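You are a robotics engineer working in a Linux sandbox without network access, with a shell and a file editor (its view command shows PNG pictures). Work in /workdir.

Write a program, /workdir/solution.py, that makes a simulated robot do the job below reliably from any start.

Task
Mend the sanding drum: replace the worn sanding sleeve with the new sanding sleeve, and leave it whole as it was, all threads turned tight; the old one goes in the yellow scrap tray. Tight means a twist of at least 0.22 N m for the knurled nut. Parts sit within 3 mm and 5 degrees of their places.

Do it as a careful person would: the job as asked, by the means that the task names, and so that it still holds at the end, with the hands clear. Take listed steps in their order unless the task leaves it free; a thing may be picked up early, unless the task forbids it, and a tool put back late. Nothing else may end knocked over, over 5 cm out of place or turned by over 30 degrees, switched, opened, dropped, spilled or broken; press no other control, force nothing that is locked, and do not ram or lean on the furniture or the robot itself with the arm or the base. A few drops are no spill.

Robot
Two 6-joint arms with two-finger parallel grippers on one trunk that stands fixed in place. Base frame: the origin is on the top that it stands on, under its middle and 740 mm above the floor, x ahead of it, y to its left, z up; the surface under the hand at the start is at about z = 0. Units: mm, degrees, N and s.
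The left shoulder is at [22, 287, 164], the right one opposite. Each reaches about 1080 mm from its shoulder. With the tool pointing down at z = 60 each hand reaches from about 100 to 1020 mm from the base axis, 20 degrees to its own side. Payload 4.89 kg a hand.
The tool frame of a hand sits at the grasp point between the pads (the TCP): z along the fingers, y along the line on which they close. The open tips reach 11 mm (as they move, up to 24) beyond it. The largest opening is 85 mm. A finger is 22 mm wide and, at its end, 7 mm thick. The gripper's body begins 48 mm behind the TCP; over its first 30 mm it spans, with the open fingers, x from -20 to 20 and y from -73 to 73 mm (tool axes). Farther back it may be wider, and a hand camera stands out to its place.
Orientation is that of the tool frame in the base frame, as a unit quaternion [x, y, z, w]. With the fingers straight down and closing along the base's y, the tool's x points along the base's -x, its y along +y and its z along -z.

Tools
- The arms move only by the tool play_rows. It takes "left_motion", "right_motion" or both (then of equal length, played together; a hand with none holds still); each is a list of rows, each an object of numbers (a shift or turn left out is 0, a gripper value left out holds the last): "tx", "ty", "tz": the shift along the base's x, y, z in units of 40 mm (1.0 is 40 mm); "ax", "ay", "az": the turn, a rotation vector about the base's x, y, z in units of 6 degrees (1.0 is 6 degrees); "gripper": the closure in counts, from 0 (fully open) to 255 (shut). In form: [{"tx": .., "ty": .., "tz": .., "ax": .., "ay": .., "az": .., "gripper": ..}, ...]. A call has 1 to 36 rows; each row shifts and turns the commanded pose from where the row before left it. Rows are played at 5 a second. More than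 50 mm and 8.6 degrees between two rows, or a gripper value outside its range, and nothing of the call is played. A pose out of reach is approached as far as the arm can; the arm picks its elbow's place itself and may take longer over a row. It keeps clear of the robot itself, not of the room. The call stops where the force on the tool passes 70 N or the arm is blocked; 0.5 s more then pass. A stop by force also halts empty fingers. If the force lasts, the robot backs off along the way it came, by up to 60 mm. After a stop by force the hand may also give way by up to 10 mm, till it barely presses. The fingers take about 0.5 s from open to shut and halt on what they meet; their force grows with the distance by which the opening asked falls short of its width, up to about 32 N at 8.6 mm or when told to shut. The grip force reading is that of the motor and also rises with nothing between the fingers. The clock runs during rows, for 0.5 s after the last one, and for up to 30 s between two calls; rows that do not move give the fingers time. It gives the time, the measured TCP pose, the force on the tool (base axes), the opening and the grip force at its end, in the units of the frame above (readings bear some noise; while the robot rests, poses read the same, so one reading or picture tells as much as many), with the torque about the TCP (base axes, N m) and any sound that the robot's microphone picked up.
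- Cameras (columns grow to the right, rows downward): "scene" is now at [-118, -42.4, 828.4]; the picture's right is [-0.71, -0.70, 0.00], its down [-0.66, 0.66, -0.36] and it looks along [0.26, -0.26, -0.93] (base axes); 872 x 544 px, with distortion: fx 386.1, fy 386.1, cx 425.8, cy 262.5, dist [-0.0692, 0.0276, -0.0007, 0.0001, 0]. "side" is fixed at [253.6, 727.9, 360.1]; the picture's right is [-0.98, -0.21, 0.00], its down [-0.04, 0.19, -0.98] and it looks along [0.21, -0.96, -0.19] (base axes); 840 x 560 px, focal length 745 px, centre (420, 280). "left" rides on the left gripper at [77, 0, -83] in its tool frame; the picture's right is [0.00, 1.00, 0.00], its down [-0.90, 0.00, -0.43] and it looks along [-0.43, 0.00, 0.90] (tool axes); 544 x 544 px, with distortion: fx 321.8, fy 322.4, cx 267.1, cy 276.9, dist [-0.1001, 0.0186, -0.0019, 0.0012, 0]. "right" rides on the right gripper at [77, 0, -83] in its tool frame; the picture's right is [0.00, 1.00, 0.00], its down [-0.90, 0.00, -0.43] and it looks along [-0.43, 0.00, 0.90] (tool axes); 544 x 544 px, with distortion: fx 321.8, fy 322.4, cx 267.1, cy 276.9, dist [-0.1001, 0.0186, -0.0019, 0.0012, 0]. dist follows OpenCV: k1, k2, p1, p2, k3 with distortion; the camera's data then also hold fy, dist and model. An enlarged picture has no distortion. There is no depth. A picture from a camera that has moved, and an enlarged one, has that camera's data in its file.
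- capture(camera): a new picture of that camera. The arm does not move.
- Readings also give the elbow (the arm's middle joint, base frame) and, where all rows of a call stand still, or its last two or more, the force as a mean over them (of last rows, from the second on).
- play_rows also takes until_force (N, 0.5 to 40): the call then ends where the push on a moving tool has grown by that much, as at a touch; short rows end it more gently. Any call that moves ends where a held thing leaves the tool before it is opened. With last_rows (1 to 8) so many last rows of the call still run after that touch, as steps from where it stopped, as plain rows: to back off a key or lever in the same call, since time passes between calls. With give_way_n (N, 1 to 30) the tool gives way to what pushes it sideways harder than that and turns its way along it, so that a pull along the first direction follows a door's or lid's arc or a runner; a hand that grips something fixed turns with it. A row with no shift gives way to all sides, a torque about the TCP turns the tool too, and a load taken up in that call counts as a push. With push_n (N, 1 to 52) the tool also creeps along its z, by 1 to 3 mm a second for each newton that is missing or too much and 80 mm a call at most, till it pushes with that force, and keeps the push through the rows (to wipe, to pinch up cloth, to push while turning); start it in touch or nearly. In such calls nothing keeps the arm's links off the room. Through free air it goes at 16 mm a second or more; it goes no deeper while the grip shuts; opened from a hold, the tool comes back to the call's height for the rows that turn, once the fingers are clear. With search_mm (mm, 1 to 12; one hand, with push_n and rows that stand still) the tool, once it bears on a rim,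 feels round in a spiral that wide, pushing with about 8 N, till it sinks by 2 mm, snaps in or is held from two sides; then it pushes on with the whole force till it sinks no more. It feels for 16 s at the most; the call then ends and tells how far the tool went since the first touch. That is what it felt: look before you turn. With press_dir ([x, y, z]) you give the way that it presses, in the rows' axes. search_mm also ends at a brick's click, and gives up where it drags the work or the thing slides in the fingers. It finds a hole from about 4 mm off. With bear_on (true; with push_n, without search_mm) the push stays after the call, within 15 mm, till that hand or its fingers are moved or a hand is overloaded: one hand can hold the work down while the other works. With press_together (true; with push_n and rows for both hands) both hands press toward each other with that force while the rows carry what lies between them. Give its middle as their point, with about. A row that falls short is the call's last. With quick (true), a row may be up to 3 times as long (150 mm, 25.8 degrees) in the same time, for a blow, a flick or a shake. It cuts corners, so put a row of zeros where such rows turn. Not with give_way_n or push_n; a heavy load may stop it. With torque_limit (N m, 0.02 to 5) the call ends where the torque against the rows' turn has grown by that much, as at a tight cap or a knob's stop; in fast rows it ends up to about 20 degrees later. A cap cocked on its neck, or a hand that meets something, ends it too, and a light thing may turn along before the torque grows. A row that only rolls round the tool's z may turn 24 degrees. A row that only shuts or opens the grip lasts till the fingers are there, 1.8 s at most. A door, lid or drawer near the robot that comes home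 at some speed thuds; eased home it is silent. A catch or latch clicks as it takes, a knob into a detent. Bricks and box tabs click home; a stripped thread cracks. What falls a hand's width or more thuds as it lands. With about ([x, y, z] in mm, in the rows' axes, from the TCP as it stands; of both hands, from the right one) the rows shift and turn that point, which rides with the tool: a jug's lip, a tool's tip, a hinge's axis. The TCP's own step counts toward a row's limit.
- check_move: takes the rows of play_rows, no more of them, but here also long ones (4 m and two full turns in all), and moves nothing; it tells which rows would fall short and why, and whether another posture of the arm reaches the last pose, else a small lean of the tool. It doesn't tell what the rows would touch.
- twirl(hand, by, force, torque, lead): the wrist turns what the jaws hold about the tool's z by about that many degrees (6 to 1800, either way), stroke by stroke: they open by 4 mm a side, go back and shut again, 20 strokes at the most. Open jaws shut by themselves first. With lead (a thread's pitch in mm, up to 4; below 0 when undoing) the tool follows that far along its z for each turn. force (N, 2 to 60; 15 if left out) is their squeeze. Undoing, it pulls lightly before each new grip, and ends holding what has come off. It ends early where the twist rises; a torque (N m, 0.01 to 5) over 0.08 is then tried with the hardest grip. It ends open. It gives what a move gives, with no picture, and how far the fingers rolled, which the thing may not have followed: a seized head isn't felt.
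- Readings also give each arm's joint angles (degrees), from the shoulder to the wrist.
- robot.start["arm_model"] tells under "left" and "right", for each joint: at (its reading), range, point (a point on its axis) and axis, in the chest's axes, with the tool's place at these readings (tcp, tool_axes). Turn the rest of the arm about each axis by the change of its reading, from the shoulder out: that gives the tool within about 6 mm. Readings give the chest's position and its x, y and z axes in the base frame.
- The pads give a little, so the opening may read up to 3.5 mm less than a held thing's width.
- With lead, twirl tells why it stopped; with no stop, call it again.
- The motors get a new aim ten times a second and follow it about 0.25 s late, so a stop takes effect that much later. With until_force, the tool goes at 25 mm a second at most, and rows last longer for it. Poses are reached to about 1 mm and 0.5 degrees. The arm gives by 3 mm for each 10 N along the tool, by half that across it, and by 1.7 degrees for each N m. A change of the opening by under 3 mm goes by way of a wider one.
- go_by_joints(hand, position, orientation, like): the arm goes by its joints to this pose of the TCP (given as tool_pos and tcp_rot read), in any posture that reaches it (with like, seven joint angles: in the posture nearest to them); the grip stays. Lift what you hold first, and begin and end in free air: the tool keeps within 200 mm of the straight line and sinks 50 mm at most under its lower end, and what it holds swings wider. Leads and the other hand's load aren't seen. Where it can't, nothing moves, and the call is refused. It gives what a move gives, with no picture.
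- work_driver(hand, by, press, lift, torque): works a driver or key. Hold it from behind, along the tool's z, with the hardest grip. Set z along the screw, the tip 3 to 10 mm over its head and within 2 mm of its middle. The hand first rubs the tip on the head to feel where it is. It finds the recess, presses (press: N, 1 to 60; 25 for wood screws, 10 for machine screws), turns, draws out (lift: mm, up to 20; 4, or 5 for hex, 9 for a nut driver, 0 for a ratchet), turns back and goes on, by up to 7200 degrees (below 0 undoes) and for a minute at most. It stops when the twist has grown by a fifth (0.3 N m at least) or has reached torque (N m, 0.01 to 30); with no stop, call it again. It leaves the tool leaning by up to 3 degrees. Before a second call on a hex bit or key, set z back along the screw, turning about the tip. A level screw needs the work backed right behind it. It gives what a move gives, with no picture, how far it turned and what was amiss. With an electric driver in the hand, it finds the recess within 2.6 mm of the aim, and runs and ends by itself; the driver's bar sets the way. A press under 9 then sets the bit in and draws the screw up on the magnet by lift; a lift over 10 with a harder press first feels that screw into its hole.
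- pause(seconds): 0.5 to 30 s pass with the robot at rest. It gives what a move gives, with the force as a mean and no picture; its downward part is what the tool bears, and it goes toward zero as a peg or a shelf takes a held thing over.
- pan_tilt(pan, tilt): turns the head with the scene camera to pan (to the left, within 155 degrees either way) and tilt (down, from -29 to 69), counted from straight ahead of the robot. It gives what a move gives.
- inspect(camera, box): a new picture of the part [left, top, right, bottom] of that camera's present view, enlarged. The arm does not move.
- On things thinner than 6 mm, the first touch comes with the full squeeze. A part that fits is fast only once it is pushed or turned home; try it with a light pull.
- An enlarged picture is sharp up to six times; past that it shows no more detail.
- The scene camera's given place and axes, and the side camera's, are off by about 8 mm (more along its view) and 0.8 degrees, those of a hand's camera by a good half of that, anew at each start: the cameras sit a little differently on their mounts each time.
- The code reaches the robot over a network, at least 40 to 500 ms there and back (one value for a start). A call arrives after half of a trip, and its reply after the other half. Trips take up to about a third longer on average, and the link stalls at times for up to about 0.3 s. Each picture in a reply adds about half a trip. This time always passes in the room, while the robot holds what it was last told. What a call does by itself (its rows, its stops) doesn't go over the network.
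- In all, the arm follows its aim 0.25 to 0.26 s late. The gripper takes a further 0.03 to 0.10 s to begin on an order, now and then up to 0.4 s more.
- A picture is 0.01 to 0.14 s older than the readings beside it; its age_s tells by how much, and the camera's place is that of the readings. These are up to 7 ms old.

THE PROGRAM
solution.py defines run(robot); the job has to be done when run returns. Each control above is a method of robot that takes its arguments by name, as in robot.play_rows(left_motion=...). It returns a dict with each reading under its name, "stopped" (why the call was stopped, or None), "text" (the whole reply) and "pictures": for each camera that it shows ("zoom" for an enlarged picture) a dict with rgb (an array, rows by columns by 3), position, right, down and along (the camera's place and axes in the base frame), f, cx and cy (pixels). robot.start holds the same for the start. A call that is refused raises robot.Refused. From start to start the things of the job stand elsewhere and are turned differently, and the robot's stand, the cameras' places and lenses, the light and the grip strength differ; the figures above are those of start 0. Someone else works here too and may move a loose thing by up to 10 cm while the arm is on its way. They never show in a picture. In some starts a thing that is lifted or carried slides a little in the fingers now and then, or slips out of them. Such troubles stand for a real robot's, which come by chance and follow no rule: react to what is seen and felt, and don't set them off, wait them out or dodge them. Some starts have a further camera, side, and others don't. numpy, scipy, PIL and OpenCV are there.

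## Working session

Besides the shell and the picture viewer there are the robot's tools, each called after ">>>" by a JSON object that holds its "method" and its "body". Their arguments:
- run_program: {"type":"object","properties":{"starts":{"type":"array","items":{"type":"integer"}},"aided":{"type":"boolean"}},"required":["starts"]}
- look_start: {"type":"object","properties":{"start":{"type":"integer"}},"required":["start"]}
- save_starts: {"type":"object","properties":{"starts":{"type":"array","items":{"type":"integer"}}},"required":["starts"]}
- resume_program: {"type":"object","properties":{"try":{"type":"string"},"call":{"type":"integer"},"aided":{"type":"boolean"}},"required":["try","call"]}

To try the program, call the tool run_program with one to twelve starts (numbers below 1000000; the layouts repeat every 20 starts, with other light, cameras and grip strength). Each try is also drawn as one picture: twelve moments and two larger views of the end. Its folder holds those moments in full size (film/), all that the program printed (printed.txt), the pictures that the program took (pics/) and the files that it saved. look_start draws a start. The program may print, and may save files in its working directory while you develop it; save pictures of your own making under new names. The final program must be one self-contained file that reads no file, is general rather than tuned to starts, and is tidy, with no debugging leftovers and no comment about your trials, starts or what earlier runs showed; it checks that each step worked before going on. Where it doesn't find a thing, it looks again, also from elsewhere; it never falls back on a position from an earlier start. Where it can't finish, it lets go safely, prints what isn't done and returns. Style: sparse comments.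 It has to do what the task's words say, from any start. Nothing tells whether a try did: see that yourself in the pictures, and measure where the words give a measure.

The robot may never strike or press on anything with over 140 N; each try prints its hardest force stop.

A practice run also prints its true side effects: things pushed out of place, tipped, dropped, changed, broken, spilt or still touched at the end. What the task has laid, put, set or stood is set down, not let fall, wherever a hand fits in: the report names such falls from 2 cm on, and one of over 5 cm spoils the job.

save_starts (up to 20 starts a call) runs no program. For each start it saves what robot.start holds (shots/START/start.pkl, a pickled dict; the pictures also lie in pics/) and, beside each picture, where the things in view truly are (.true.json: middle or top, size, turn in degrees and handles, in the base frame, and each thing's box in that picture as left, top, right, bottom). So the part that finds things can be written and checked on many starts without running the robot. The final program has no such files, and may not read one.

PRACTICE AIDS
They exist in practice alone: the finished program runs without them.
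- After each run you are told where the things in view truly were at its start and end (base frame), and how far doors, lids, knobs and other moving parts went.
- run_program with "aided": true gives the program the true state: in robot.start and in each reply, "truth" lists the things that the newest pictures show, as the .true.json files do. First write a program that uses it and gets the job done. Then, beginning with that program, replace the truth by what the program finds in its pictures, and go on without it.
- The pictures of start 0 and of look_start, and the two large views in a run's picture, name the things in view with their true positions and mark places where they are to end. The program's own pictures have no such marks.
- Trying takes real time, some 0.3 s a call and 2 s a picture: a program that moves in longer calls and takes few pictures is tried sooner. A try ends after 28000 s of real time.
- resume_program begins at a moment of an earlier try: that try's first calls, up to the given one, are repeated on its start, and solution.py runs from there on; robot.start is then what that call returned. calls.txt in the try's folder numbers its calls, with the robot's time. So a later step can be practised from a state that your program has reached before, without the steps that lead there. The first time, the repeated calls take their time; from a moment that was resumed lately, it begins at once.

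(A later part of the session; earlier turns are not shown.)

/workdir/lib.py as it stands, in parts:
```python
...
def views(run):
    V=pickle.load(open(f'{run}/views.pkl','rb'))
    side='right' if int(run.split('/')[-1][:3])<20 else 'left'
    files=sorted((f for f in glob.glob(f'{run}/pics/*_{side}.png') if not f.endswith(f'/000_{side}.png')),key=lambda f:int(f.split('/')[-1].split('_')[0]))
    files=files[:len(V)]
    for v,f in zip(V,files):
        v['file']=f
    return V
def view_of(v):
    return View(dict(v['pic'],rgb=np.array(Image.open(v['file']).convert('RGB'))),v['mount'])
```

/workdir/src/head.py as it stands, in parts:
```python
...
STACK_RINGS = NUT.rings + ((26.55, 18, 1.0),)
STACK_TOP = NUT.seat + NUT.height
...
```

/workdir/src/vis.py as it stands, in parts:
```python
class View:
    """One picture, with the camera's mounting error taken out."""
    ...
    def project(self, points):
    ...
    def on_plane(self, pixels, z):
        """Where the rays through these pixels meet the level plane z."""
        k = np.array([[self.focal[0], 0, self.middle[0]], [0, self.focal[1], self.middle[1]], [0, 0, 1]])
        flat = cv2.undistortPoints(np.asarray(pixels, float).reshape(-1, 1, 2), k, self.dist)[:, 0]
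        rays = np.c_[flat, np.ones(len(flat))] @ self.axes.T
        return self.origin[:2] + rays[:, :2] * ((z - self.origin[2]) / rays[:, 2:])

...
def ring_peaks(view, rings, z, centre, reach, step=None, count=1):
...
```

```bash
cd /workdir && cat src/dev.py build.py exp.py lib.py; ls runs | tail -40
```

```text
import pickle as _pickle, traceback as _tb
_LOG = []
_STATE = dict(calls=0, pics=[], truth=None, t=0)


def _fmt(x):
    if isinstance(x, (float, np.floating)):
        return f"{x:.2f}"
    if isinstance(x, np.ndarray):
        return _fmt(x.tolist())
    if isinstance(x, (list, tuple)):
        return "[" + " ".join(_fmt(v) for v in x) + "]"
    return str(x)


def note(*a):
    line = " ".join(_fmt(x) for x in a)
    with open("log.txt", "a") as f:
        f.write(line + "\n")
    if a[0] == "STEP":
        _STATE["step"] = a[1]
    if a[0] == "TROUBLE":
        print(f"#{_STATE['calls']} t={_STATE['t']}", line)


def keep(job, pic):
    n = len(_STATE["pics"])
    _STATE["job"] = job
    _STATE["pics"].append(dict(pic={k: v for k, v in pic.items() if k != "rgb"}, mount=job.mount.copy(), tcp=job.hand.pos, yaw=job.hand.yaw,
                               held=job.held and job.held.name, held_at=job.held_at, truth=_STATE["truth"], call=_STATE["calls"], grey=job.grey, width=job.hand.width,
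                               where=[f.name for f in _tb.extract_stack()[-5:-2]]))
    _pickle.dump(_STATE["pics"], open("views.pkl", "wb"))
    names = ("knurled nut", "guide disc", "pressure plate", "worn sanding sleeve", "new sanding sleeve", "rubber drum", "yellow scrap tray")
    note(f"PIC {n}", *[f"{t['name'].split()[0]}={t['centre']}/{t['yaw']}/{t['tilt']}".replace(".0", "").replace(" ", "") for t in _STATE["truth"] or [] if t["name"] in names])


class _Proxy:
    def __init__(self, robot):
        self._r, self.start, self.Refused = robot, robot.start, robot.Refused

    def __getattr__(self, name):
        def call(**k):
            r = getattr(self._r, name)(**k)
            _STATE["calls"] += 1
            if name in ("capture", "inspect"):
                _STATE["truth"] = r.get("truth")
            elif "left_tool_pos" in r:
                _STATE["t"] = r["t"]
                e = np.round((Rot.from_quat(r["left_tcp_rot"]) * DOWN.inv()).as_euler("xyz", degrees=True), 1)
                f = lambda v: " ".join(map(str, v))
                skip = ("left_", "right_", "chest", "t:", "head", "right joints", "left joints", "stopped")
                extra = [l for l in r["text"].split("\n") if not l.startswith(skip)]
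                opts = {a: (len(b) if "motion" in a else b) for a, b in k.items()}
                note(f"  #{_STATE['calls']} {name[:5]} {f(f'{a[:7]}={b}' for a, b in opts.items())} t={r['t']} p={f(r['left_tool_pos'])} e={f(e)} F={f(r['left_wrist_force'])} Mz={r['left_moment'][2]} w={r['left_grip_width']} ff={r['left_finger_force']}", (r["stopped"] or "")[:230], extra or "")
            return r
        return call


def _torque_test(job):
    R, robot = job.hand, job.robot
    R.go([*job.axis, 190], width=52); R.go([*job.axis, 141]); R.settle([*job.axis, 140])
    yaw = lambda: [t for t in robot.capture(camera="left")["truth"] if t["name"] == "knurled nut"][0]["yaw"]
    out = [yaw()]
    for limit in (0.22, 0.3, 0.4):
        R.play([row(width=46)] + R.rows_rolling(30) + [row(), row(width=0), row()])
        stopped = R.play([row(turn=(0, 0, -3))] * 10, torque_limit=limit)
        R.sync()
        out.append((limit, bool(stopped), R.yaw - 30, yaw()))
    note("TORQUE", out)
    R.grip(55); R.go([*job.axis, 300])


_run = run


def run(robot):
    try:
        _run(_Proxy(robot))
        if "truth" in robot.start and _STATE.get("job") and _STATE["job"].places.get(NUT, [0, 0, 0])[2] == NUT.seat and _STATE["step"] == "take the hand away":
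            _torque_test(_STATE["job"])
    finally:
        print("t", _STATE["t"], "calls", _STATE["calls"])
import sys,re
parts=['head','vis','scene','hand','job']
src='\n\n\n'.join(open(f'/workdir/src/{p}.py').read().strip('\n') for p in parts)+'\n'
mode=sys.argv[1] if len(sys.argv)>1 else 'dev'
if mode=='final':
    src=''.join(l for l in src.splitlines(True) if not l.rstrip().endswith('# dev'))
else:
    for extra in sys.argv[2:]:
        src+='\n\n'+open(extra).read()
    src+='\n\n'+open('/workdir/src/dev.py').read()
compile(src,'solution.py','exec')
open('/workdir/solution.py','w').write(src)
print(mode,len(src.splitlines()),'lines')
TN = {NUT.name: "knurled nut", DISC.name: "guide disc", PLATE.name: "pressure plate", WORN.name: "worn sanding sleeve", NEW.name: "new sanding sleeve"}
def true_of(part):
    return next((t for t in _STATE["truth"] or [] if t["name"] == TN[part.name]), None)

def drop(job, part, goal, rng):
    hand = job.hand
    level = max(CLEAR, SPINDLE_TOP + 14 - job.held_at[2])
    rows = hand.rows_to([*hand.aim[:2], level]) + [row()]
    first = 1 if len(rows) > 3 else 2
    rows += hand.rows_to([*goal[:2], level]) + [row(), row()]
    k = int(rng.integers(first, len(rows) - 1))
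    rows = [dict(r) for r in rows]
    rows[k].update(gripper=row(width=2 * part.radius + 5)["gripper"])
    hand.play(rows)
    job.held = None
    hand.grip(85)
    job.robot.pause(seconds=2)
    t = None
    n0 = len(_STATE["pics"])
    for i, view in enumerate(job.lookouts(hand.aim)):
        t = true_of(part) or t
        if t and i >= 1:
            break
    if t is None:
        note("DROP", part.name, "lost"); return False
    c = np.array(t["centre"])
    note("DROP", part.name, k, len(rows), "from", goal, "to", c, t["yaw"], t["tilt"], "pic", n0, len(_STATE["pics"]))
    if not (150 < c[0] < 480 and -300 < c[1] < 230) or job.leaflet.ahead(np.r_[c[:2], 0]) < 0:
        return False
    for dy in (-45, 45):
        job.travel([c[0], c[1] + dy, 172], 0, 85)
        job.look()
    t = true_of(part) or t
    flat = min(t["tilt"], 180 - t["tilt"]) < 2
    job.places[part] = np.r_[c[:2], 0.0 if c[2] - part.height / 2 < 6 else c[2] - part.height / 2]
    return flat and c[2] - part.height / 2 < 2 and job.room(part, job.places[part], job.best_yaw(part, job.places[part])) > 8

def run(robot):
    job = Job(robot)
    rng = np.random.default_rng(int(abs(robot.start["left_tool_pos"][0]) * 10))
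    job.park_right_arm(); job.survey(); job.measure_drum()
    for part in (NUT, DISC, PLATE, NEW, WORN):
        try:
            for i in range(4):
                on = job.on_drum(job.locate(part))
                job.grasp(part)
                if on:
                    if part is NUT: job.unscrew()
                    job.lift_off_drum()
                    goal = job.tray.centre if part is WORN else job.free_spot(part)[0]
                else:
                    away = job.hand.aim[:2] - job.axis
                    goal = job.axis + away / np.linalg.norm(away) * 50 if np.linalg.norm(away) > 125 else job.free_spot(part)[0]
                if not drop(job, part, goal, rng):
                    break
        except Trouble as e:
            note("trouble", e)
            job.let_go()
import pickle,time,glob,sys,json
from PIL import Image
for _f in ('head','vis','scene','hand','job'): exec(open(f'/workdir/src/{_f}.py').read())
np.set_printoptions(suppress=True,precision=2,linewidth=200)
VERB=[False]
def note(*a):
    if VERB[0]: print(*[round(float(x),2) if isinstance(x,(float,np.floating)) else x for x in a])
def keep(*a): pass
def views(run):
    V=pickle.load(open(f'{run}/views.pkl','rb'))
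    side='right' if int(run.split('/')[-1][:3])<20 else 'left'
    files=sorted((f for f in glob.glob(f'{run}/pics/*_{side}.png') if not f.endswith(f'/000_{side}.png')),key=lambda f:int(f.split('/')[-1].split('_')[0]))
    files=files[:len(V)]
    for v,f in zip(V,files):
        v['file']=f
    return V
def view_of(v):
    return View(dict(v['pic'],rgb=np.array(Image.open(v['file']).convert('RGB'))),v['mount'])
016_start21
016_start22
016_start23
016_start24
016_start25
016_start26
016_start27
016_start28
016_start29
016_start30
016_start31
017_start15
017_start8
018_start15
018_start8
019_start15
020_start20
020_start24
020_start26
020_start27
020_start28
020_start31
020_start32
020_start34
020_start35
020_start36
020_start38
020_start39
021_start40
021_start41
021_start42
021_start43
021_start44
021_start45
021_start46
021_start47
021_start49
021_start50
021_start53
021_start59
```

```bash
cd /workdir && cat > t_cal.py <<'EOF'
from lib import *
import re
def fit2(views, axis, passes=(28,10,4,3)):
    mount, level = np.zeros(6), STACK_TOP - 6
    for reach in passes:
        marks = []
        sc=[]
        for pic in (view.pic for view in views):
            view = View(pic, mount)
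            pk=ring_peaks(view, STACK_RINGS, STACK_TOP, axis, reach)
            sc+= [round(s,2) for _,s in pk] or [None]
            marks += [(pic, view.project([*xy, level])) for xy, score in pk]
        def misses(x):
            off = [View(pic, x[:6]).on_plane(pixel, level)[0] - x[6:] for pic, pixel in marks]
            return np.r_[np.ravel(off) / 0.15, x[:3] / 3, x[3:6] / 0.4]
        fit = least_squares(misses, np.r_[mount, axis])
        mount, axis = fit.x[:6], fit.x[6:]
        print('   ',reach,sc,np.abs(fit.fun[:-6]*.15).max().round(2))
    return mount,axis,np.abs(fit.fun[:-6]*.15)
for run in sorted(glob.glob('runs/02[01]_*')):
    V=views(run)
    cal=[v for v in V if 'measure_drum' in v['where']][:7]
    log=open(run+'/log.txt').read()
    t=[t for t in cal[0]['truth'] if t['name']=='knurled nut'][0]['centre']
    ax=cal[0]['tcp'][:2]
    vs=[view_of(dict(v,mount=np.zeros(6))) for v in cal]
    t0=time.process_time()
    print(run)
    m,a,r=fit2(vs,ax)
    print(run,'rough',ax-t[:2],'fit',a-t[:2],'mount',m,'res',np.median(r).round(2),r.max().round(2),round(time.process_time()-t0,1))
EOF
python3 t_cal.py
```

```text
runs/020_start20
    28 [0.51, 0.4, 0.37, 0.37, 0.39, 0.37, 0.26] 1.17
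    10 [0.6, 0.57, 0.6, 0.56, 0.59, 0.6, 0.52] 0.26
    4 [0.59, 0.53, 0.58, 0.5, 0.55, 0.57, 0.55] 0.38
    3 [0.6, 0.54, 0.59, 0.53, 0.57, 0.58, 0.53] 0.36
runs/020_start20 rough [-1.1  1.4] fit [-0.06  0.11] mount [-1.35 -3.48  7.88  0.09  0.25 -0.13] res 0.11 0.36 1.7
runs/020_start24
    28 [0.62, 0.6, 0.65, 0.62, 0.6, 0.64, 0.54] 0.26
    10 [0.6, 0.59, 0.63, 0.55, 0.56, 0.6, 0.56] 0.42
    4 [0.62, 0.6, 0.63, 0.58, 0.57, 0.61, 0.55] 0.38
    3 [0.61, 0.6, 0.63, 0.58, 0.57, 0.61, 0.56] 0.38
runs/020_start24 rough [-0.2 -0.7] fit [0.16 0.47] mount [-0.   -0.22 -2.35 -0.08  0.2  -0.16] res 0.13 0.38 1.5
runs/020_start26
    28 [0.6, 0.53, 0.59, 0.6, 0.53, 0.58, 0.48] 0.19
    10 [0.57, 0.52, 0.57, 0.55, 0.51, 0.55, 0.49] 0.37
    4 [0.58, 0.54, 0.58, 0.58, 0.53, 0.57, 0.48] 0.31
    3 [0.58, 0.53, 0.57, 0.57, 0.52, 0.56, 0.49] 0.34
runs/020_start26 rough [-1.4 -6.9] fit [-0.14  0.82] mount [ 7.47 -0.05 -1.78 -0.09 -0.1   0.22] res 0.09 0.34 1.6
runs/020_start27
    28 [0.64, 0.56, 0.51, 0.59, 0.51, 0.55, 0.36] 0.69
    10 [0.61, 0.59, 0.63, 0.57, 0.56, 0.6, 0.55] 0.29
    4 [0.61, 0.6, 0.63, 0.59, 0.58, 0.61, 0.54] 0.24
    3 [0.61, 0.6, 0.63, 0.6, 0.57, 0.6, 0.54] 0.26
runs/020_start27 rough [-3.5  0.7] fit [-0.2   0.34] mount [-2.24  1.51 -4.48 -0.22  0.1   0.47] res 0.06 0.26 1.7
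runs/020_start28
    28 [0.59, 0.56, 0.6, 0.59, 0.54, 0.6, 0.55] 0.33
    10 [0.6, 0.57, 0.61, 0.61, 0.55, 0.61, 0.54] 0.35
    4 [0.6, 0.57, 0.6, 0.61, 0.54, 0.6, 0.55] 0.36
    3 [0.6, 0.57, 0.6, 0.62, 0.55, 0.61, 0.54] 0.34
runs/020_start28 rough [-6.2  0.2] fit [-0.36  0.41] mount [-2.79  3.01  2.58 -0.33  0.11  0.06] res 0.13 0.34 1.8
runs/020_start31
    28 [0.63, 0.59, 0.64, 0.56, 0.56, 0.63, 0.56] 0.41
    10 [0.63, 0.59, 0.68, 0.61, 0.6, 0.66, 0.57] 0.33
    4 [0.62, 0.59, 0.67, 0.58, 0.59, 0.65, 0.56] 0.38
    3 [0.63, 0.59, 0.67, 0.59, 0.59, 0.65, 0.56] 0.37
runs/020_start31 rough [-4.2  4.9] fit [-0.03  0.36] mount [-0.64  2.39  2.26 -0.05 -0.49  0.16] res 0.2 0.37 1.6
runs/020_start32
    28 [0.53, 0.45, 0.42, 0.45, 0.44, 0.43, 0.3] 0.37
    10 [0.6, 0.58, 0.61, 0.63, 0.59, 0.61, 0.53] 0.21
    4 [0.59, 0.57, 0.59, 0.58, 0.57, 0.6, 0.54] 0.42
    3 [0.6, 0.58, 0.61, 0.61, 0.58, 0.61, 0.52] 0.35
runs/020_start32 rough [-2.2 -1.1] fit [-0.06  0.42] mount [ 0.84  0.84  7.69  0.13  0.38 -0.04] res 0.12 0.35 1.6
runs/020_start34
    28 [0.64, 0.61, 0.62, 0.61, 0.58, 0.63, 0.51] 0.22
    10 [0.61, 0.56, 0.61, 0.55, 0.56, 0.61, 0.56] 0.39
    4 [0.62, 0.58, 0.62, 0.58, 0.58, 0.62, 0.54] 0.36
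    3 [0.62, 0.58, 0.62, 0.57, 0.57, 0.62, 0.55] 0.37
runs/020_start34 rough [-3.5  1.6] fit [-0.11  0.37] mount [-2.7   4.14 -0.77 -0.19  0.21 -0.69] res 0.12 0.37 1.7
runs/020_start35
    28 [0.64, 0.44, 0.41, 0.47, 0.37, 0.42, 0.26] 1.18
    10 [0.58, 0.54, 0.57, 0.56, 0.5, 0.54, 0.49] 0.31
    4 [0.62, 0.6, 0.67, 0.64, 0.57, 0.65, 0.58] 0.37
    3 [0.61, 0.59, 0.66, 0.61, 0.55, 0.64, 0.58] 0.34
runs/020_start35 rough [-0.6 -5. ] fit [-0.23  0.39] mount [ -2.14   0.15 -13.09  -0.29   0.4   -0.32] res 0.14 0.34 1.4
runs/020_start36
    28 [0.64, 0.58, 0.61, 0.61, 0.57, 0.63, 0.55] 0.32
    10 [0.63, 0.56, 0.6, 0.56, 0.55, 0.61, 0.52] 0.42
    4 [0.64, 0.58, 0.6, 0.59, 0.57, 0.62, 0.52] 0.4
    3 [0.63, 0.57, 0.6, 0.58, 0.56, 0.61, 0.52] 0.41
runs/020_start36 rough [0.6 2. ] fit [-0.2   0.35] mount [-2.63  1.75 -0.56  0.23 -0.13 -0.04] res 0.1 0.41 1.7
runs/020_start38
    28 [0.64, 0.57, 0.61, 0.57, 0.61, 0.6, 0.53] 0.24
    10 [0.63, 0.57, 0.63, 0.56, 0.59, 0.59, 0.52] 0.28
    4 [0.64, 0.58, 0.62, 0.57, 0.6, 0.6, 0.53] 0.22
    3 [0.64, 0.58, 0.62, 0.56, 0.6, 0.6, 0.53] 0.22
runs/020_start38 rough [ 2.3 -2.5] fit [0.15 0.02] mount [-3.51  0.91 -1.25  0.46  0.67  0.05] res 0.08 0.22 1.7
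runs/020_start39
    28 [0.61, 0.53, 0.58, 0.52, 0.51, 0.55, 0.52] 0.39
    10 [0.65, 0.57, 0.64, 0.63, 0.59, 0.6, 0.54] 0.41
    4 [0.64, 0.57, 0.63, 0.61, 0.57, 0.6, 0.55] 0.51
    3 [0.64, 0.57, 0.63, 0.61, 0.57, 0.59, 0.55] 0.49
runs/020_start39 rough [ 5.7 -2. ] fit [0.26 0.64] mount [ 1.79 -2.39  0.38  0.44  0.18  0.03] res 0.15 0.49 1.8
runs/021_start40
    28 [0.48, 0.34, 0.32, 0.31, 0.3, 0.3, 0.22] 1.47
    10 [0.59, 0.52, 0.54, 0.53, 0.5, 0.53, 0.5] 0.54
    4 [0.59, 0.52, 0.55, 0.54, 0.52, 0.55, 0.49] 0.35
    3 [0.59, 0.52, 0.54, 0.53, 0.51, 0.54, 0.51] 0.45
runs/021_start40 rough [-7.9 -0.9] fit [-0.3   0.33] mount [ 1.75  3.49 14.85  0.08  0.39 -0.45] res 0.12 0.45 1.9
runs/021_start41
    28 [0.64, 0.57, 0.56, 0.6, 0.56, 0.57, 0.41] 0.58
    10 [0.64, 0.54, 0.57, 0.56, 0.54, 0.58, 0.49] 0.61
    4 [0.64, 0.54, 0.58, 0.58, 0.57, 0.58, 0.48] 0.41
    3 [0.64, 0.54, 0.58, 0.56, 0.54, 0.58, 0.49] 0.59
runs/021_start41 rough [-11.4  -1.3] fit [-0.45 -0.04] mount [-1.78  4.35 -0.93 -0.48  0.04  0.34] res 0.19 0.59 1.8
runs/021_start42
    28 [0.49, 0.35, 0.34, 0.36, 0.41, 0.3, 0.27] 10.5
    10 [0.64, 0.52, 0.59, 0.58, 0.6, 0.57, 0.44] 0.6
    4 [0.66, 0.62, 0.66, 0.6, 0.62, 0.63, 0.54] 0.44
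    3 [0.66, 0.61, 0.65, 0.59, 0.61, 0.62, 0.54] 0.35
runs/021_start42 rough [ 5.9 10.6] fit [0.04 0.62] mount [-3.11 -5.89 12.39  0.3  -0.44  0.61] res 0.08 0.35 1.9
runs/021_start43
    28 [0.5, 0.39, 0.35, 0.37, 0.37, 0.31, 0.24] 1.89
    10 [0.62, 0.57, 0.6, 0.57, 0.54, 0.61, 0.57] 0.44
    4 [0.62, 0.56, 0.62, 0.58, 0.56, 0.63, 0.58] 0.51
    3 [0.61, 0.56, 0.62, 0.57, 0.54, 0.63, 0.58] 0.49
runs/021_start43 rough [-3.3  2. ] fit [-0.07  0.69] mount [ 0.28  0.15 15.31  0.07  0.31  0.15] res 0.13 0.49 1.7
runs/021_start44
    28 [0.6, 0.53, 0.52, 0.52, 0.52, 0.53, 0.4] 0.34
    10 [0.67, 0.59, 0.63, 0.6, 0.6, 0.63, 0.58] 0.45
    4 [0.65, 0.59, 0.62, 0.58, 0.58, 0.61, 0.58] 0.45
    3 [0.66, 0.59, 0.63, 0.59, 0.59, 0.62, 0.59] 0.44
runs/021_start44 rough [2.8 1.8] fit [-0.1   0.79] mount [ 0.68 -3.55  2.39 -0.03 -0.07 -0.45] res 0.1 0.44 1.8
runs/021_start45
    28 [0.7, 0.47, 0.45, 0.51, 0.47, 0.49, 0.28] 0.18
    10 [0.64, 0.6, 0.61, 0.52, 0.55, 0.57, 0.52] 0.35
    4 [0.67, 0.64, 0.67, 0.58, 0.62, 0.64, 0.57] 0.29
    3 [0.66, 0.64, 0.65, 0.56, 0.61, 0.62, 0.56] 0.35
runs/021_start45 rough [ 3.6 -1.4] fit [-0.23  0.47] mount [ -3.69  -1.82 -11.26  -0.07  -0.27   0.17] res 0.16 0.35 1.5
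runs/021_start46
    28 [0.68, 0.48, 0.43, 0.5, 0.44, 0.44, 0.26] 0.74
    10 [0.61, 0.55, 0.59, 0.59, 0.53, 0.58, 0.52] 0.42
    4 [0.62, 0.54, 0.59, 0.57, 0.53, 0.57, 0.51] 0.48
    3 [0.63, 0.55, 0.6, 0.58, 0.54, 0.57, 0.51] 0.45
runs/021_start46 rough [ 4.2 -6.2] fit [-0.05  0.19] mount [ 1.35 -2.19 -8.65 -0.01  0.25 -0.05] res 0.14 0.45 1.5
runs/021_start47
    28 [0.62, 0.55, 0.5, 0.59, 0.52, 0.54, 0.35] 0.53
    10 [0.6, 0.58, 0.61, 0.59, 0.53, 0.57, 0.53] 0.65
    4 [0.6, 0.58, 0.61, 0.61, 0.54, 0.59, 0.51] 0.14
    3 [0.6, 0.58, 0.61, 0.6, 0.53, 0.58, 0.52] 0.13
runs/021_start47 rough [-1.7 -4.8] fit [ 0.22 -0.03] mount [-1.93  2.88 -3.88 -0.06  0.61 -0.07] res 0.1 0.13 1.6
runs/021_start49
    28 [0.64, 0.45, 0.43, 0.52, 0.43, 0.44, 0.26] 0.46
    10 [0.55, 0.52, 0.59, 0.55, 0.52, 0.54, 0.5] 0.24
    4 [0.58, 0.59, 0.63, 0.61, 0.57, 0.59, 0.53] 0.19
    3 [0.57, 0.58, 0.63, 0.6, 0.55, 0.58, 0.53] 0.25
runs/021_start49 rough [-0.5 -4.9] fit [-0.2   0.36] mount [ 0.84 -0.26 -9.09 -0.25  0.17  0.17] res 0.05 0.25 1.6
runs/021_start50
    28 [0.64, 0.57, 0.51, 0.6, 0.52, 0.56, 0.34] 0.42
    10 [0.59, 0.59, 0.61, 0.58, 0.55, 0.58, 0.53] 0.52
    4 [0.6, 0.62, 0.64, 0.63, 0.58, 0.63, 0.58] 0.3
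    3 [0.6, 0.62, 0.64, 0.61, 0.57, 0.61, 0.57] 0.3
runs/021_start50 rough [-4.1 -3.8] fit [-0.02  0.55] mount [-0.66  4.59 -5.5  -0.13  0.33 -0.02] res 0.11 0.3 1.6
runs/021_start53
    28 [0.63, 0.63, 0.62, 0.68, 0.59, 0.64, 0.54] 0.33
    10 [0.6, 0.58, 0.61, 0.62, 0.55, 0.61, 0.55] 0.16
    4 [0.61, 0.6, 0.63, 0.64, 0.58, 0.62, 0.56] 0.2
    3 [0.61, 0.6, 0.63, 0.63, 0.57, 0.61, 0.55] 0.2
runs/021_start53 rough [-4.7 -9.7] fit [-0.37  0.23] mount [ 4.91  2.26 -1.61 -0.28  0.56 -0.15] res 0.09 0.2 1.7
runs/021_start59
    28 [0.63, 0.47, 0.5, 0.56, 0.49, 0.5, 0.31] 0.47
    10 [0.59, 0.54, 0.6, 0.55, 0.54, 0.58, 0.54] 0.17
    4 [0.59, 0.56, 0.61, 0.59, 0.56, 0.59, 0.52] 0.14
    3 [0.59, 0.56, 0.61, 0.58, 0.55, 0.59, 0.52] 0.16
runs/021_start59 rough [-0.3 -0.7] fit [-0.03  0.33] mount [-1.18  0.49 -6.3  -0.11  0.11 -0.18] res 0.06 0.16 1.7
```

```bash
cd /workdir && for s in 45 46 50 59; do echo "== $s"; grep -n -B6 -A3 "^trouble\|TROUBLE" runs/021_start$s/log.txt | cut -c1-330 | head -24; done
```

```text
== 45
366-  #282 play_ left_mo=9 t=520.4 p=378.1 -38.8 324.6 e=0.0 0.0 0.1 F=0.5 0.0 0.2 Mz=0.01 w=85.3 ff=0.1  
367-PIC 80 rubber=[300,82,67]/-89/1 new=[260,-33,27]/38/90 pressure=[223,52,5]/-78/0 guide=[227,-73,6]/-92/0 knurled=[15,318,9]/-178/0 worn=[384,55,25]/-14/180 yellow=[320,-218,15]/-90/0
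368-  #284 play_ left_mo=7 t=523.0 p=306.8 -59.8 396.5 e=0.0 0.0 0.1 F=-0.6 -0.1 0.1 Mz=0.0 w=85.3 ff=0.0  
369-PIC 81 rubber=[300,82,67]/-89/1 new=[260,-33,27]/38/90 pressure=[223,52,5]/-78/0 guide=[227,-73,6]/-92/0 knurled=[15,318,9]/-178/0 worn=[384,55,25]/-14/180 yellow=[320,-218,15]/-90/0
370-DROP worn sleeve 5 10 from [380 -40 0] to [384.00 55.00 25.00] -14.00 180 pic 80 82
371-  #286 play_ left_mo=11 t=526.4 p=383.6 13.1 164.4 e=0.0 0.0 0.1 F=0.3 -0.2 0.3 Mz=0.02 w=85.3 ff=0.1  
372:trouble the arm did not get there (it fell short)
373-  #287 play_ left_mo=2 t=527.5 p=383.6 13.1 164.4 e=0.0 0.0 0.1 F=0.4 -0.2 -0.7 Mz=0.0 w=85.3 ff=0.2  
374-  #288 play_ left_mo=1 t=528.7 p=383.6 13.1 164.4 e=0.0 0.0 0.1 F=0.4 -0.5 -0.3 Mz=0.0 w=85.3 ff=0.1  
375-  #289 play_ left_mo=3 t=530.1 p=383.6 11.8 172.0 e=0.0 0.0 0.1 F=-0.8 0.1 -0.2 Mz=-0.01 w=85.3 ff=0.1  
== 46
83-  #47 play_ left_mo=4 until_f=8 t=117.0 p=299.9 81.6 161.3 e=-0.1 -0.0 128.9 F=-0.4 -0.2 -1.0 Mz=0.01 w=32.7 ff=31.6  
84-  #48 play_ left_mo=4 until_f=8 t=118.5 p=298.9 81.5 172.1 e=-0.1 -0.0 128.9 F=0.3 -0.7 -2.4 Mz=-0.02 w=32.7 ff=31.2  
85-  #49 play_ left_mo=8 t=120.2 p=228.8 45.1 173.8 e=0.1 0.0 129.1 F=-1.0 -0.8 0.7 Mz=0.02 w=39.5 ff=0.1  [left hand out of reach, approached as far as the arm can: row 5 (row 5: joint 6 at its end (1 is at the shoulder); short by 22.0 mm and 0.0 degrees) heard: thud]
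86-  #50 play_ left_mo=1 t=121.3 p=229.0 45.2 173.7 e=0.2 -0.2 129.0 F=0.1 -0.2 -0.6 Mz=0.0 w=85.0 ff=0.2  [heard: thud]
87-  #51 pause seconds=2 t=124.0 p=229.0 45.2 173.7 e=0.2 -0.2 129.0 F=0.7 0.4 0.0 Mz=0.0 w=85.0 ff=0.1  [heard: thud]
88-  #52 play_ left_mo=15 t=127.7 p=278.5 46.0 331.1 e=0.1 -0.2 -0.2 F=0.6 -0.4 -0.2 Mz=0.01 w=85.0 ff=0.0  
89:trouble the arm did not get there (it fell short)
90-  #53 play_ left_mo=2 t=128.7 p=278.5 46.0 331.0 e=0.1 -0.2 -0.2 F=0.5 0.3 0.6 Mz=0.02 w=85.0 ff=0.0  
91-  #54 play_ left_mo=1 t=129.6 p=278.5 46.0 331.0 e=0.1 -0.2 -0.2 F=-0.1 0.1 0.6 Mz=0.01 w=85.0 ff=0.1  
92-  #55 play_ left_mo=3 t=130.9 p=278.6 46.0 331.0 e=0.2 0.3 -0.2 F=-0.2 -0.2 0.6 Mz=-0.03 w=85.0 ff=0.1  
== 50
85-  #47 play_ left_mo=4 until_f=8 t=132.9 p=300.8 83.0 160.2 e=0.0 0.0 129.4 F=-0.3 -0.1 -1.1 Mz=-0.01 w=32.9 ff=34.4  
86-  #48 play_ left_mo=4 until_f=8 t=134.6 p=299.9 81.2 172.3 e=0.0 0.0 129.4 F=0.3 -0.8 -1.9 Mz=0.02 w=32.9 ff=34.3  
87-  #49 play_ left_mo=8 t=136.7 p=229.1 47.5 173.3 e=0.0 -0.1 129.0 F=0.3 0.3 -0.5 Mz=0.01 w=32.9 ff=35.0  [left hand out of reach, approached as far as the arm can: row 5 (row 5: joint 6 at its end (1 is at the shoulder); short by 21.0 mm and 0.0 degrees)]
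88-  #50 play_ left_mo=1 t=138.2 p=229.3 47.5 173.2 e=0.0 -0.1 129.0 F=0.1 -0.4 -0.4 Mz=-0.02 w=85.3 ff=0.0  [heard: thud]
89-  #51 pause seconds=2 t=141.1 p=229.3 47.5 173.2 e=0.0 -0.1 129.0 F=0.2 -1.3 -1.1 Mz=-0.01 w=85.3 ff=0.0  
90-  #52 play_ left_mo=15 t=145.1 p=277.7 46.6 330.0 e=-0.0 0.1 -0.1 F=-1.1 0.7 0.0 Mz=0.0 w=85.3 ff=0.0  
91:trouble the arm did not get there (it fell short)
92-  #53 play_ left_mo=2 t=146.4 p=277.7 46.6 330.0 e=-0.0 0.1 -0.1 F=1.0 -0.9 -0.6 Mz=0.02 w=85.3 ff=0.1  
93-  #54 play_ left_mo=1 t=147.6 p=277.7 46.6 330.0 e=-0.0 0.1 -0.1 F=-0.2 -0.8 -0.2 Mz=0.0 w=85.3 ff=0.0  
94-  #55 play_ left_mo=3 t=149.2 p=277.7 46.6 330.0 e=-0.0 0.1 -0.1 F=0.3 -0.2 0.0 Mz=-0.04 w=85.3 ff=0.0  
--
215-   rim 1.00 red 1.00
216-  #155 play_ left_mo=3 t=337.9 p=289.0 -34.5 107.1 e=0.4 -0.2 44.9 F=-0.4 0.4 0.3 Mz=0.0 w=73.2 ff=0.0  
217-  #156 play_ left_mo=17 until_f=6 t=342.3 p=290.8 -34.0 46.9 e=0.4 -0.2 44.9 F=0.4 -0.2 0.1 Mz=-0.02 w=73.2 ff=0.1  
218-  #157 play_ left_mo=2 t=343.6 p=291.1 -35.1 47.7 e=0.4 -0.2 44.9 F=0.8 0.0 0.2 Mz=0.04 w=73.2 ff=0.0  
219-PIC 41 new=[207,-57,25]/65/0 pressure=[247,50,23]/-90/0 guide=[210,106,6]/-89/0 knurled=[238,54,9]/56/0 worn=[300,82,67]/-90/0 yellow=[320,-218,15]/-90/0
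220-between new sleeve [[[-3.44 -5.23] 0.11]]
221:trouble the new sleeve is not between the fingers
222-  #159 play_ left_mo=2 t=345.6 p=291.1 -35.1 47.7 e=0.4 -0.2 44.9 F=-0.4 0.4 -0.7 Mz=-0.01 w=73.2 ff=0.1  
223-  #160 play_ left_mo=1 t=346.8 p=291.1 -35.1 47.7 e=0.4 -0.2 44.9 F=-0.1 -0.3 -0.5 Mz=0.01 w=73.2 ff=0.1  
224-  #161 play_ left_mo=6 t=348.9 p=290.6 -35.4 171.0 e=0.4 -0.2 44.9 F=-1.0 -0.7 0.2 Mz=-0.01 w=73.2 ff=0.1  
== 59
84-  #48 play_ left_mo=4 until_f=8 t=127.5 p=350.3 32.4 161.5 e=-0.0 -0.3 127.8 F=0.2 -0.1 -0.1 Mz=-0.03 w=32.9 ff=28.1  
85-  #49 play_ left_mo=4 until_f=8 t=129.2 p=349.5 32.2 172.5 e=-0.0 -0.3 127.8 F=-0.9 -0.3 -1.7 Mz=0.0 w=32.9 ff=28.4  
86-  #50 play_ left_mo=8 t=131.7 p=266.9 -9.6 173.3 e=0.3 -0.0 127.3 F=0.6 0.1 -0.4 Mz=0.01 w=39.5 ff=0.1  [left hand out of reach, approached as far as the arm can: row 5 (row 5: joint 6 at its end (1 is at the shoulder); short by 8.0 mm and 0.0 degrees) heard: thud]
87-  #51 play_ left_mo=1 t=133.2 p=267.0 -9.6 173.3 e=0.3 -0.0 127.3 F=0.5 0.8 1.0 Mz=0.03 w=85.3 ff=0.0  
88-  #52 pause seconds=2 t=136.0 p=267.0 -9.6 173.3 e=0.3 -0.0 127.3 F=-0.7 0.0 0.5 Mz=0.01 w=85.3 ff=0.0  
89-  #53 play_ left_mo=14 t=139.7 p=266.7 -10.3 330.5 e=-0.0 0.1 -0.5 F=-0.4 -0.1 0.5 Mz=-0.02 w=85.3 ff=0.0  
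90:trouble the arm did not get there (it fell short)
91-  #54 play_ left_mo=2 t=141.0 p=266.7 -10.3 330.5 e=-0.0 0.1 -0.5 F=0.1 0.7 0.1 Mz=0.0 w=85.3 ff=0.0  
92-  #55 play_ left_mo=1 t=142.2 p=266.7 -10.3 330.5 e=-0.0 0.1 -0.5 F=0.9 0.0 -0.2 Mz=0.0 w=85.3 ff=0.0  
93-  #56 play_ left_mo=3 t=143.7 p=266.7 -10.3 330.5 e=-0.0 0.1 -0.5 F=-0.1 0.0 0.0 Mz=0.01 w=85.3 ff=0.1  
```

```bash
cd /workdir && sed -n 335,372p runs/021_start45/log.txt | grep "#" | cut -c1-260; grep -h "DROP" runs/021_*/log.txt | awk '{print}' | cut -c1-140 | awk '{t=$(NF-3); if (t>2 && t<178) print}' 
```

```text
  #256 play_ left_mo=2 t=476.3 p=312.8 -101.4 48.0 e=-0.1 -0.2 -89.8 F=0.4 -0.3 0.3 Mz=-0.02 w=73.1 ff=0.0  
  #257 play_ left_mo=2 t=477.5 p=313.0 -102.5 47.9 e=-0.1 -0.2 -89.8 F=0.0 1.0 -0.4 Mz=-0.02 w=73.1 ff=0.0  
  #259 play_ left_mo=2 t=479.3 p=312.6 -102.9 48.0 e=-0.1 -0.2 -89.8 F=-0.3 0.5 4.1 Mz=0.01 w=54.0 ff=8.9  
  #260 play_ left_mo=11 t=482.3 p=299.9 30.9 186.8 e=0.2 -0.1 -89.8 F=0.1 -0.4 1.3 Mz=-0.01 w=60.7 ff=0.1  
  #261 play_ left_mo=1 t=483.4 p=299.9 30.8 186.7 e=0.2 -0.1 -89.8 F=-1.0 -0.4 0.9 Mz=0.0 w=84.8 ff=0.0  
  #262 pause seconds=2 t=486.2 p=299.9 30.8 186.8 e=0.2 -0.1 -89.8 F=-0.5 0.3 0.9 Mz=-0.01 w=84.8 ff=0.2  
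  #263 play_ left_mo=12 t=489.3 p=302.2 33.6 326.6 e=0.1 0.0 0.0 F=0.2 0.5 0.1 Mz=0.02 w=84.8 ff=0.0  
  #265 play_ left_mo=7 t=491.9 p=308.0 -60.4 398.0 e=0.1 0.0 0.0 F=-0.1 -0.3 0.0 Mz=0.02 w=84.8 ff=0.1  
  #267 play_ left_mo=11 t=495.2 p=385.5 4.5 169.5 e=0.1 0.0 0.0 F=-0.5 1.1 -0.4 Mz=0.0 w=84.8 ff=0.0  
  #269 play_ left_mo=7 t=497.8 p=384.8 96.0 168.3 e=0.1 0.0 0.0 F=-0.9 -0.5 -0.1 Mz=-0.02 w=84.8 ff=0.1  
  #271 play_ left_mo=8 t=500.6 p=383.1 47.5 104.9 e=0.1 -0.0 14.9 F=0.0 0.1 -0.9 Mz=0.0 w=84.8 ff=0.0  
  #273 play_ left_mo=3 t=502.7 p=383.1 47.5 104.9 e=0.1 -0.0 14.9 F=0.0 0.1 -0.2 Mz=0.01 w=73.3 ff=0.0  
  #274 play_ left_mo=17 until_f=6 t=506.8 p=383.2 48.5 43.8 e=0.1 -0.0 14.9 F=0.1 -1.0 -0.4 Mz=-0.02 w=73.3 ff=0.1  
  #275 play_ left_mo=2 t=508.0 p=384.7 48.4 46.7 e=0.1 -0.0 14.9 F=0.2 -0.6 0.0 Mz=0.02 w=73.3 ff=0.2  
  #276 play_ left_mo=2 t=509.2 p=384.7 48.4 47.6 e=0.1 -0.0 14.9 F=0.2 -0.4 0.4 Mz=0.0 w=73.3 ff=0.1  
  #278 play_ left_mo=2 t=511.1 p=384.6 48.4 47.7 e=0.1 -0.0 14.9 F=0.0 0.0 0.4 Mz=0.0 w=53.6 ff=9.2  
  #279 play_ left_mo=10 t=513.9 p=376.8 -41.7 184.5 e=0.1 -0.1 14.9 F=0.6 1.2 -0.3 Mz=0.0 w=60.6 ff=0.1  [heard: thud]
  #280 play_ left_mo=1 t=515.1 p=376.9 -41.7 184.5 e=0.1 -0.1 14.9 F=0.9 0.4 0.1 Mz=0.01 w=85.3 ff=0.0  
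  #281 pause seconds=2 t=517.8 p=376.9 -41.7 184.5 e=0.1 -0.1 14.9 F=0.0 -0.4 0.9 Mz=-0.01 w=85.3 ff=0.0  
  #282 play_ left_mo=9 t=520.4 p=378.1 -38.8 324.6 e=0.0 0.0 0.1 F=0.5 0.0 0.2 Mz=0.01 w=85.3 ff=0.1  
  #284 play_ left_mo=7 t=523.0 p=306.8 -59.8 396.5 e=0.0 0.0 0.1 F=-0.6 -0.1 0.1 Mz=0.0 w=85.3 ff=0.0  
  #286 play_ left_mo=11 t=526.4 p=383.6 13.1 164.4 e=0.0 0.0 0.1 F=0.3 -0.2 0.3 Mz=0.02 w=85.3 ff=0.1  
DROP knurled nut 2 8 from [140 110 0] to [-59.00 572.00 17.00] -54.00 90 pic 16 18
DROP pressure plate 2 10 from [140 -150 0] to [221.00 -27.00 12.00] -56.00 16 pic 32 34
DROP new sleeve 6 10 from [233.11 -14.75] to [227.00 -109.00 27.00] -177.00 90 pic 52 54
DROP worn sleeve 4 12 from [259.96 -279.16] to [315.00 -46.00 27.00] -69.00 90 pic 58 60
DROP pressure plate 7 10 from [367.62 79.50] to [377.00 106.00 9.00] -76.00 11 pic 28 30
DROP pressure plate 7 10 from [304.96 -39.11] to [289.00 -46.00 9.00] -90.00 10 pic 64 66
DROP new sleeve 7 10 from [322.72 -59.17] to [67.00 -209.00 27.00] 19.00 90 pic 76 78
DROP worn sleeve 9 11 from [352.83 -67.11] to [352.00 -74.00 37.00] -144.00 85 pic 86 88
DROP new sleeve 8 10 from [317.80 35.81] to [261.00 -33.00 27.00] 37.00 90 pic 56 58
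DROP guide disc 7 10 from [251.62 94.99] to [244.00 95.00 11.00] -86.00 11 pic 18 20
DROP worn sleeve 6 12 from [324.56 -219.47] to [343.00 -21.00 27.00] -36.00 90 pic 72 74
DROP guide disc 4 8 from [350 220 0] to [337.00 163.00 10.00] -89.00 9 pic 22 24
DROP new sleeve 8 10 from [264.55 46.92] to [229.00 45.00 27.00] -29.00 90 pic 64 66
DROP worn sleeve 6 10 from [329.26 -120.57] to [357.00 -141.00 31.00] -154.00 90 pic 70 72
DROP knurled nut 6 8 from [410 -90 0] to [372.00 -34.00 10.00] 24.00 6 pic 10 12
DROP new sleeve 6 9 from [361.76 80.88] to [375.00 94.00 30.00] 61.00 12 pic 41 43
DROP pressure plate 4 8 from [230 -50 0] to [257.00 -38.00 14.00] -87.00 22 pic 18 20
DROP new sleeve 6 10 from [375.52 -10.70] to [423.00 -81.00 27.00] -145.00 90 pic 42 44
```

```bash
cd /workdir && grep -l "left the tool" runs/*/log.txt; grep -h -B3 -A8 "left the tool" runs/0{16,17,18,19,20}*/log.txt | cut -c1-330 | head -90
```

```text
runs/016_start28/log.txt
runs/016_start29/log.txt
runs/021_start53/log.txt
  #45 play_ right_m=4 until_f=8 t=115.8 p=199.5 32.3 162.6 e=0.1 -0.1 -138.5 F=0.0 -0.1 -1.3 Mz=-0.01 w=33.0 ff=33.4  
  #46 play_ right_m=3 until_f=8 t=117.2 p=200.2 32.4 170.6 e=0.1 -0.1 -138.5 F=-0.4 0.5 -0.4 Mz=0.02 w=33.0 ff=33.3  
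PIC 10 new=[188,-118,25]/101/0 pressure=[200,32,97]/-90/0 guide=[200,32,107]/-90/0 knurled=[200,32,150]/57/0 worn=[200,32,67]/-90/0 yellow=[220,-268,15]/-90/0
  #48 play_ right_m=20 t=120.3 p=271.1 150.4 171.7 e=0.1 -0.1 143.3 F=-0.9 0.3 -0.2 Mz=0.02 w=0.0 ff=27.0 stopped in row 9 (right hand): the held thing left the tool; the commanded pose is now the measured one [heard: thud]
TROUBLE take_off the part slipped out of the fingers
  #49 play_ right_m=2 t=121.6 p=271.0 150.4 171.7 e=0.1 -0.1 143.1 F=0.1 0.9 -0.7 Mz=-0.03 w=0.0 ff=26.6  
  #50 play_ right_m=1 t=122.8 p=271.0 150.4 171.7 e=0.1 -0.1 143.1 F=0.6 -0.3 0.0 Mz=-0.01 w=15.9 ff=0.0  
  #51 play_ right_m=3 t=124.3 p=270.9 150.4 172.4 e=0.1 -0.1 143.1 F=1.0 -0.3 0.6 Mz=0.0 w=15.9 ff=0.0  
  #52 play_ right_m=14 t=127.9 p=200.3 32.3 193.8 e=0.0 -0.2 -0.1 F=0.8 -0.4 0.0 Mz=-0.01 w=85.1 ff=0.1  
PIC 11 new=[188,-118,25]/101/0 pressure=[200,32,97]/-90/0 guide=[200,32,107]/-90/0 knurled=[335,173,13]/29/30 worn=[200,32,67]/-90/0 yellow=[220,-268,15]/-90/0
drum? knurled nut over seat 0.25 0.18
  #54 play_ right_m=8 t=131.3 p=228.8 34.3 329.7 e=0.0 -0.2 -0.1 F=0.4 -0.5 -0.2 Mz=0.0 w=85.1 ff=0.1  
--
PIC 19 new=[378,153,25]/62/0 pressure=[350,32,97]/-90/0 guide=[419,-99,6]/-90/0 knurled=[219,70,9]/-145/0 worn=[350,32,67]/-90/0 yellow=[259,-161,15]/-108/0
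between pressure plate [[[-0.49 -0.14] 0.37]]
  #82 play_ right_m=1 t=164.6 p=349.6 32.5 114.0 e=-0.3 0.2 0.1 F=-1.9 -5.7 1.7 Mz=0.0 w=52.8 ff=38.6  
  #83 play_ right_m=15 until_f=8 t=168.4 p=350.2 32.9 165.6 e=0.0 0.1 0.1 F=1.1 -0.4 -1.2 Mz=-0.01 w=0.3 ff=23.1 stopped in row 15 (right hand): the held thing left the tool; the commanded pose is now the measured one 
TROUBLE take_off the part slipped out of the fingers
  #84 play_ right_m=2 t=169.5 p=350.2 32.9 165.6 e=0.0 0.1 0.1 F=0.2 -0.4 0.2 Mz=0.03 w=0.3 ff=22.9  
  #85 play_ right_m=1 t=170.5 p=350.2 32.9 165.6 e=0.0 0.1 0.1 F=-0.5 0.0 -0.4 Mz=0.01 w=16.0 ff=0.1  
  #86 play_ right_m=3 t=171.7 p=349.4 32.9 171.9 e=0.0 0.1 0.1 F=0.0 -0.3 1.0 Mz=0.0 w=16.0 ff=0.0  
  #87 play_ right_m=3 t=173.0 p=348.6 32.1 161.2 e=-0.1 0.2 0.1 F=0.0 0.2 0.7 Mz=0.0 w=85.2 ff=0.1  
PIC 20 new=[378,153,25]/62/0 pressure=[350,32,97]/-92/0 guide=[419,-99,6]/-90/0 knurled=[219,70,9]/-145/0 worn=[350,32,67]/-90/0 yellow=[259,-161,15]/-108/0
drum? pressure plate over seat 1.00 0.49
   hsv 60.60 0.04 1.19
--
PIC 46 new=[350,32,67]/45/0 pressure=[350,32,97]/-97/0 guide=[350,32,107]/-90/0 knurled=[219,70,9]/-145/0 worn=[261,-161,29]/-97/0 yellow=[259,-161,15]/-108/0
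between knurled nut [[[-0.03 0.00] 0.66]]
  #192 play_ right_m=1 t=371.9 p=219.5 69.6 27.0 e=0.1 0.0 -0.1 F=-0.2 0.1 0.6 Mz=0.0 w=33.3 ff=38.4  
  #193 play_ right_m=13 t=374.0 p=252.7 59.7 172.2 e=0.1 -0.1 -0.1 F=-0.8 -0.2 -0.3 Mz=-0.01 w=0.0 ff=31.1 stopped in row 8 (right hand): the held thing left the tool; the commanded pose is now the measured one 
TROUBLE put_on the part slipped out of the fingers
  #194 play_ right_m=2 t=375.1 p=252.2 59.6 172.3 e=0.1 -0.1 -0.1 F=-0.1 -0.1 0.1 Mz=-0.02 w=0.0 ff=31.8  
  #195 play_ right_m=1 t=376.2 p=252.2 59.6 172.3 e=0.1 -0.1 -0.1 F=-0.5 -0.3 0.3 Mz=0.01 w=15.9 ff=0.0  
  #196 play_ right_m=3 t=377.5 p=251.3 59.0 172.2 e=0.1 -0.1 -0.1 F=-0.9 -0.7 -1.3 Mz=-0.01 w=15.9 ff=0.1  
  #197 play_ right_m=8 t=379.8 p=217.2 70.8 79.4 e=0.1 0.0 -0.1 F=0.0 -0.5 -0.1 Mz=-0.02 w=85.2 ff=0.0  
PIC 47 new=[350,32,67]/45/0 pressure=[350,32,97]/-97/0 guide=[350,32,107]/-90/0 knurled=[219,42,9]/-123/0 worn=[261,-161,29]/-97/0 yellow=[259,-161,15]/-108/0
bench? knurled nut [208.54 45.95] 0.27 True
   hsv 41.94 0.57 0.66grep: runs/017*/log.txt: No such file or directory
```

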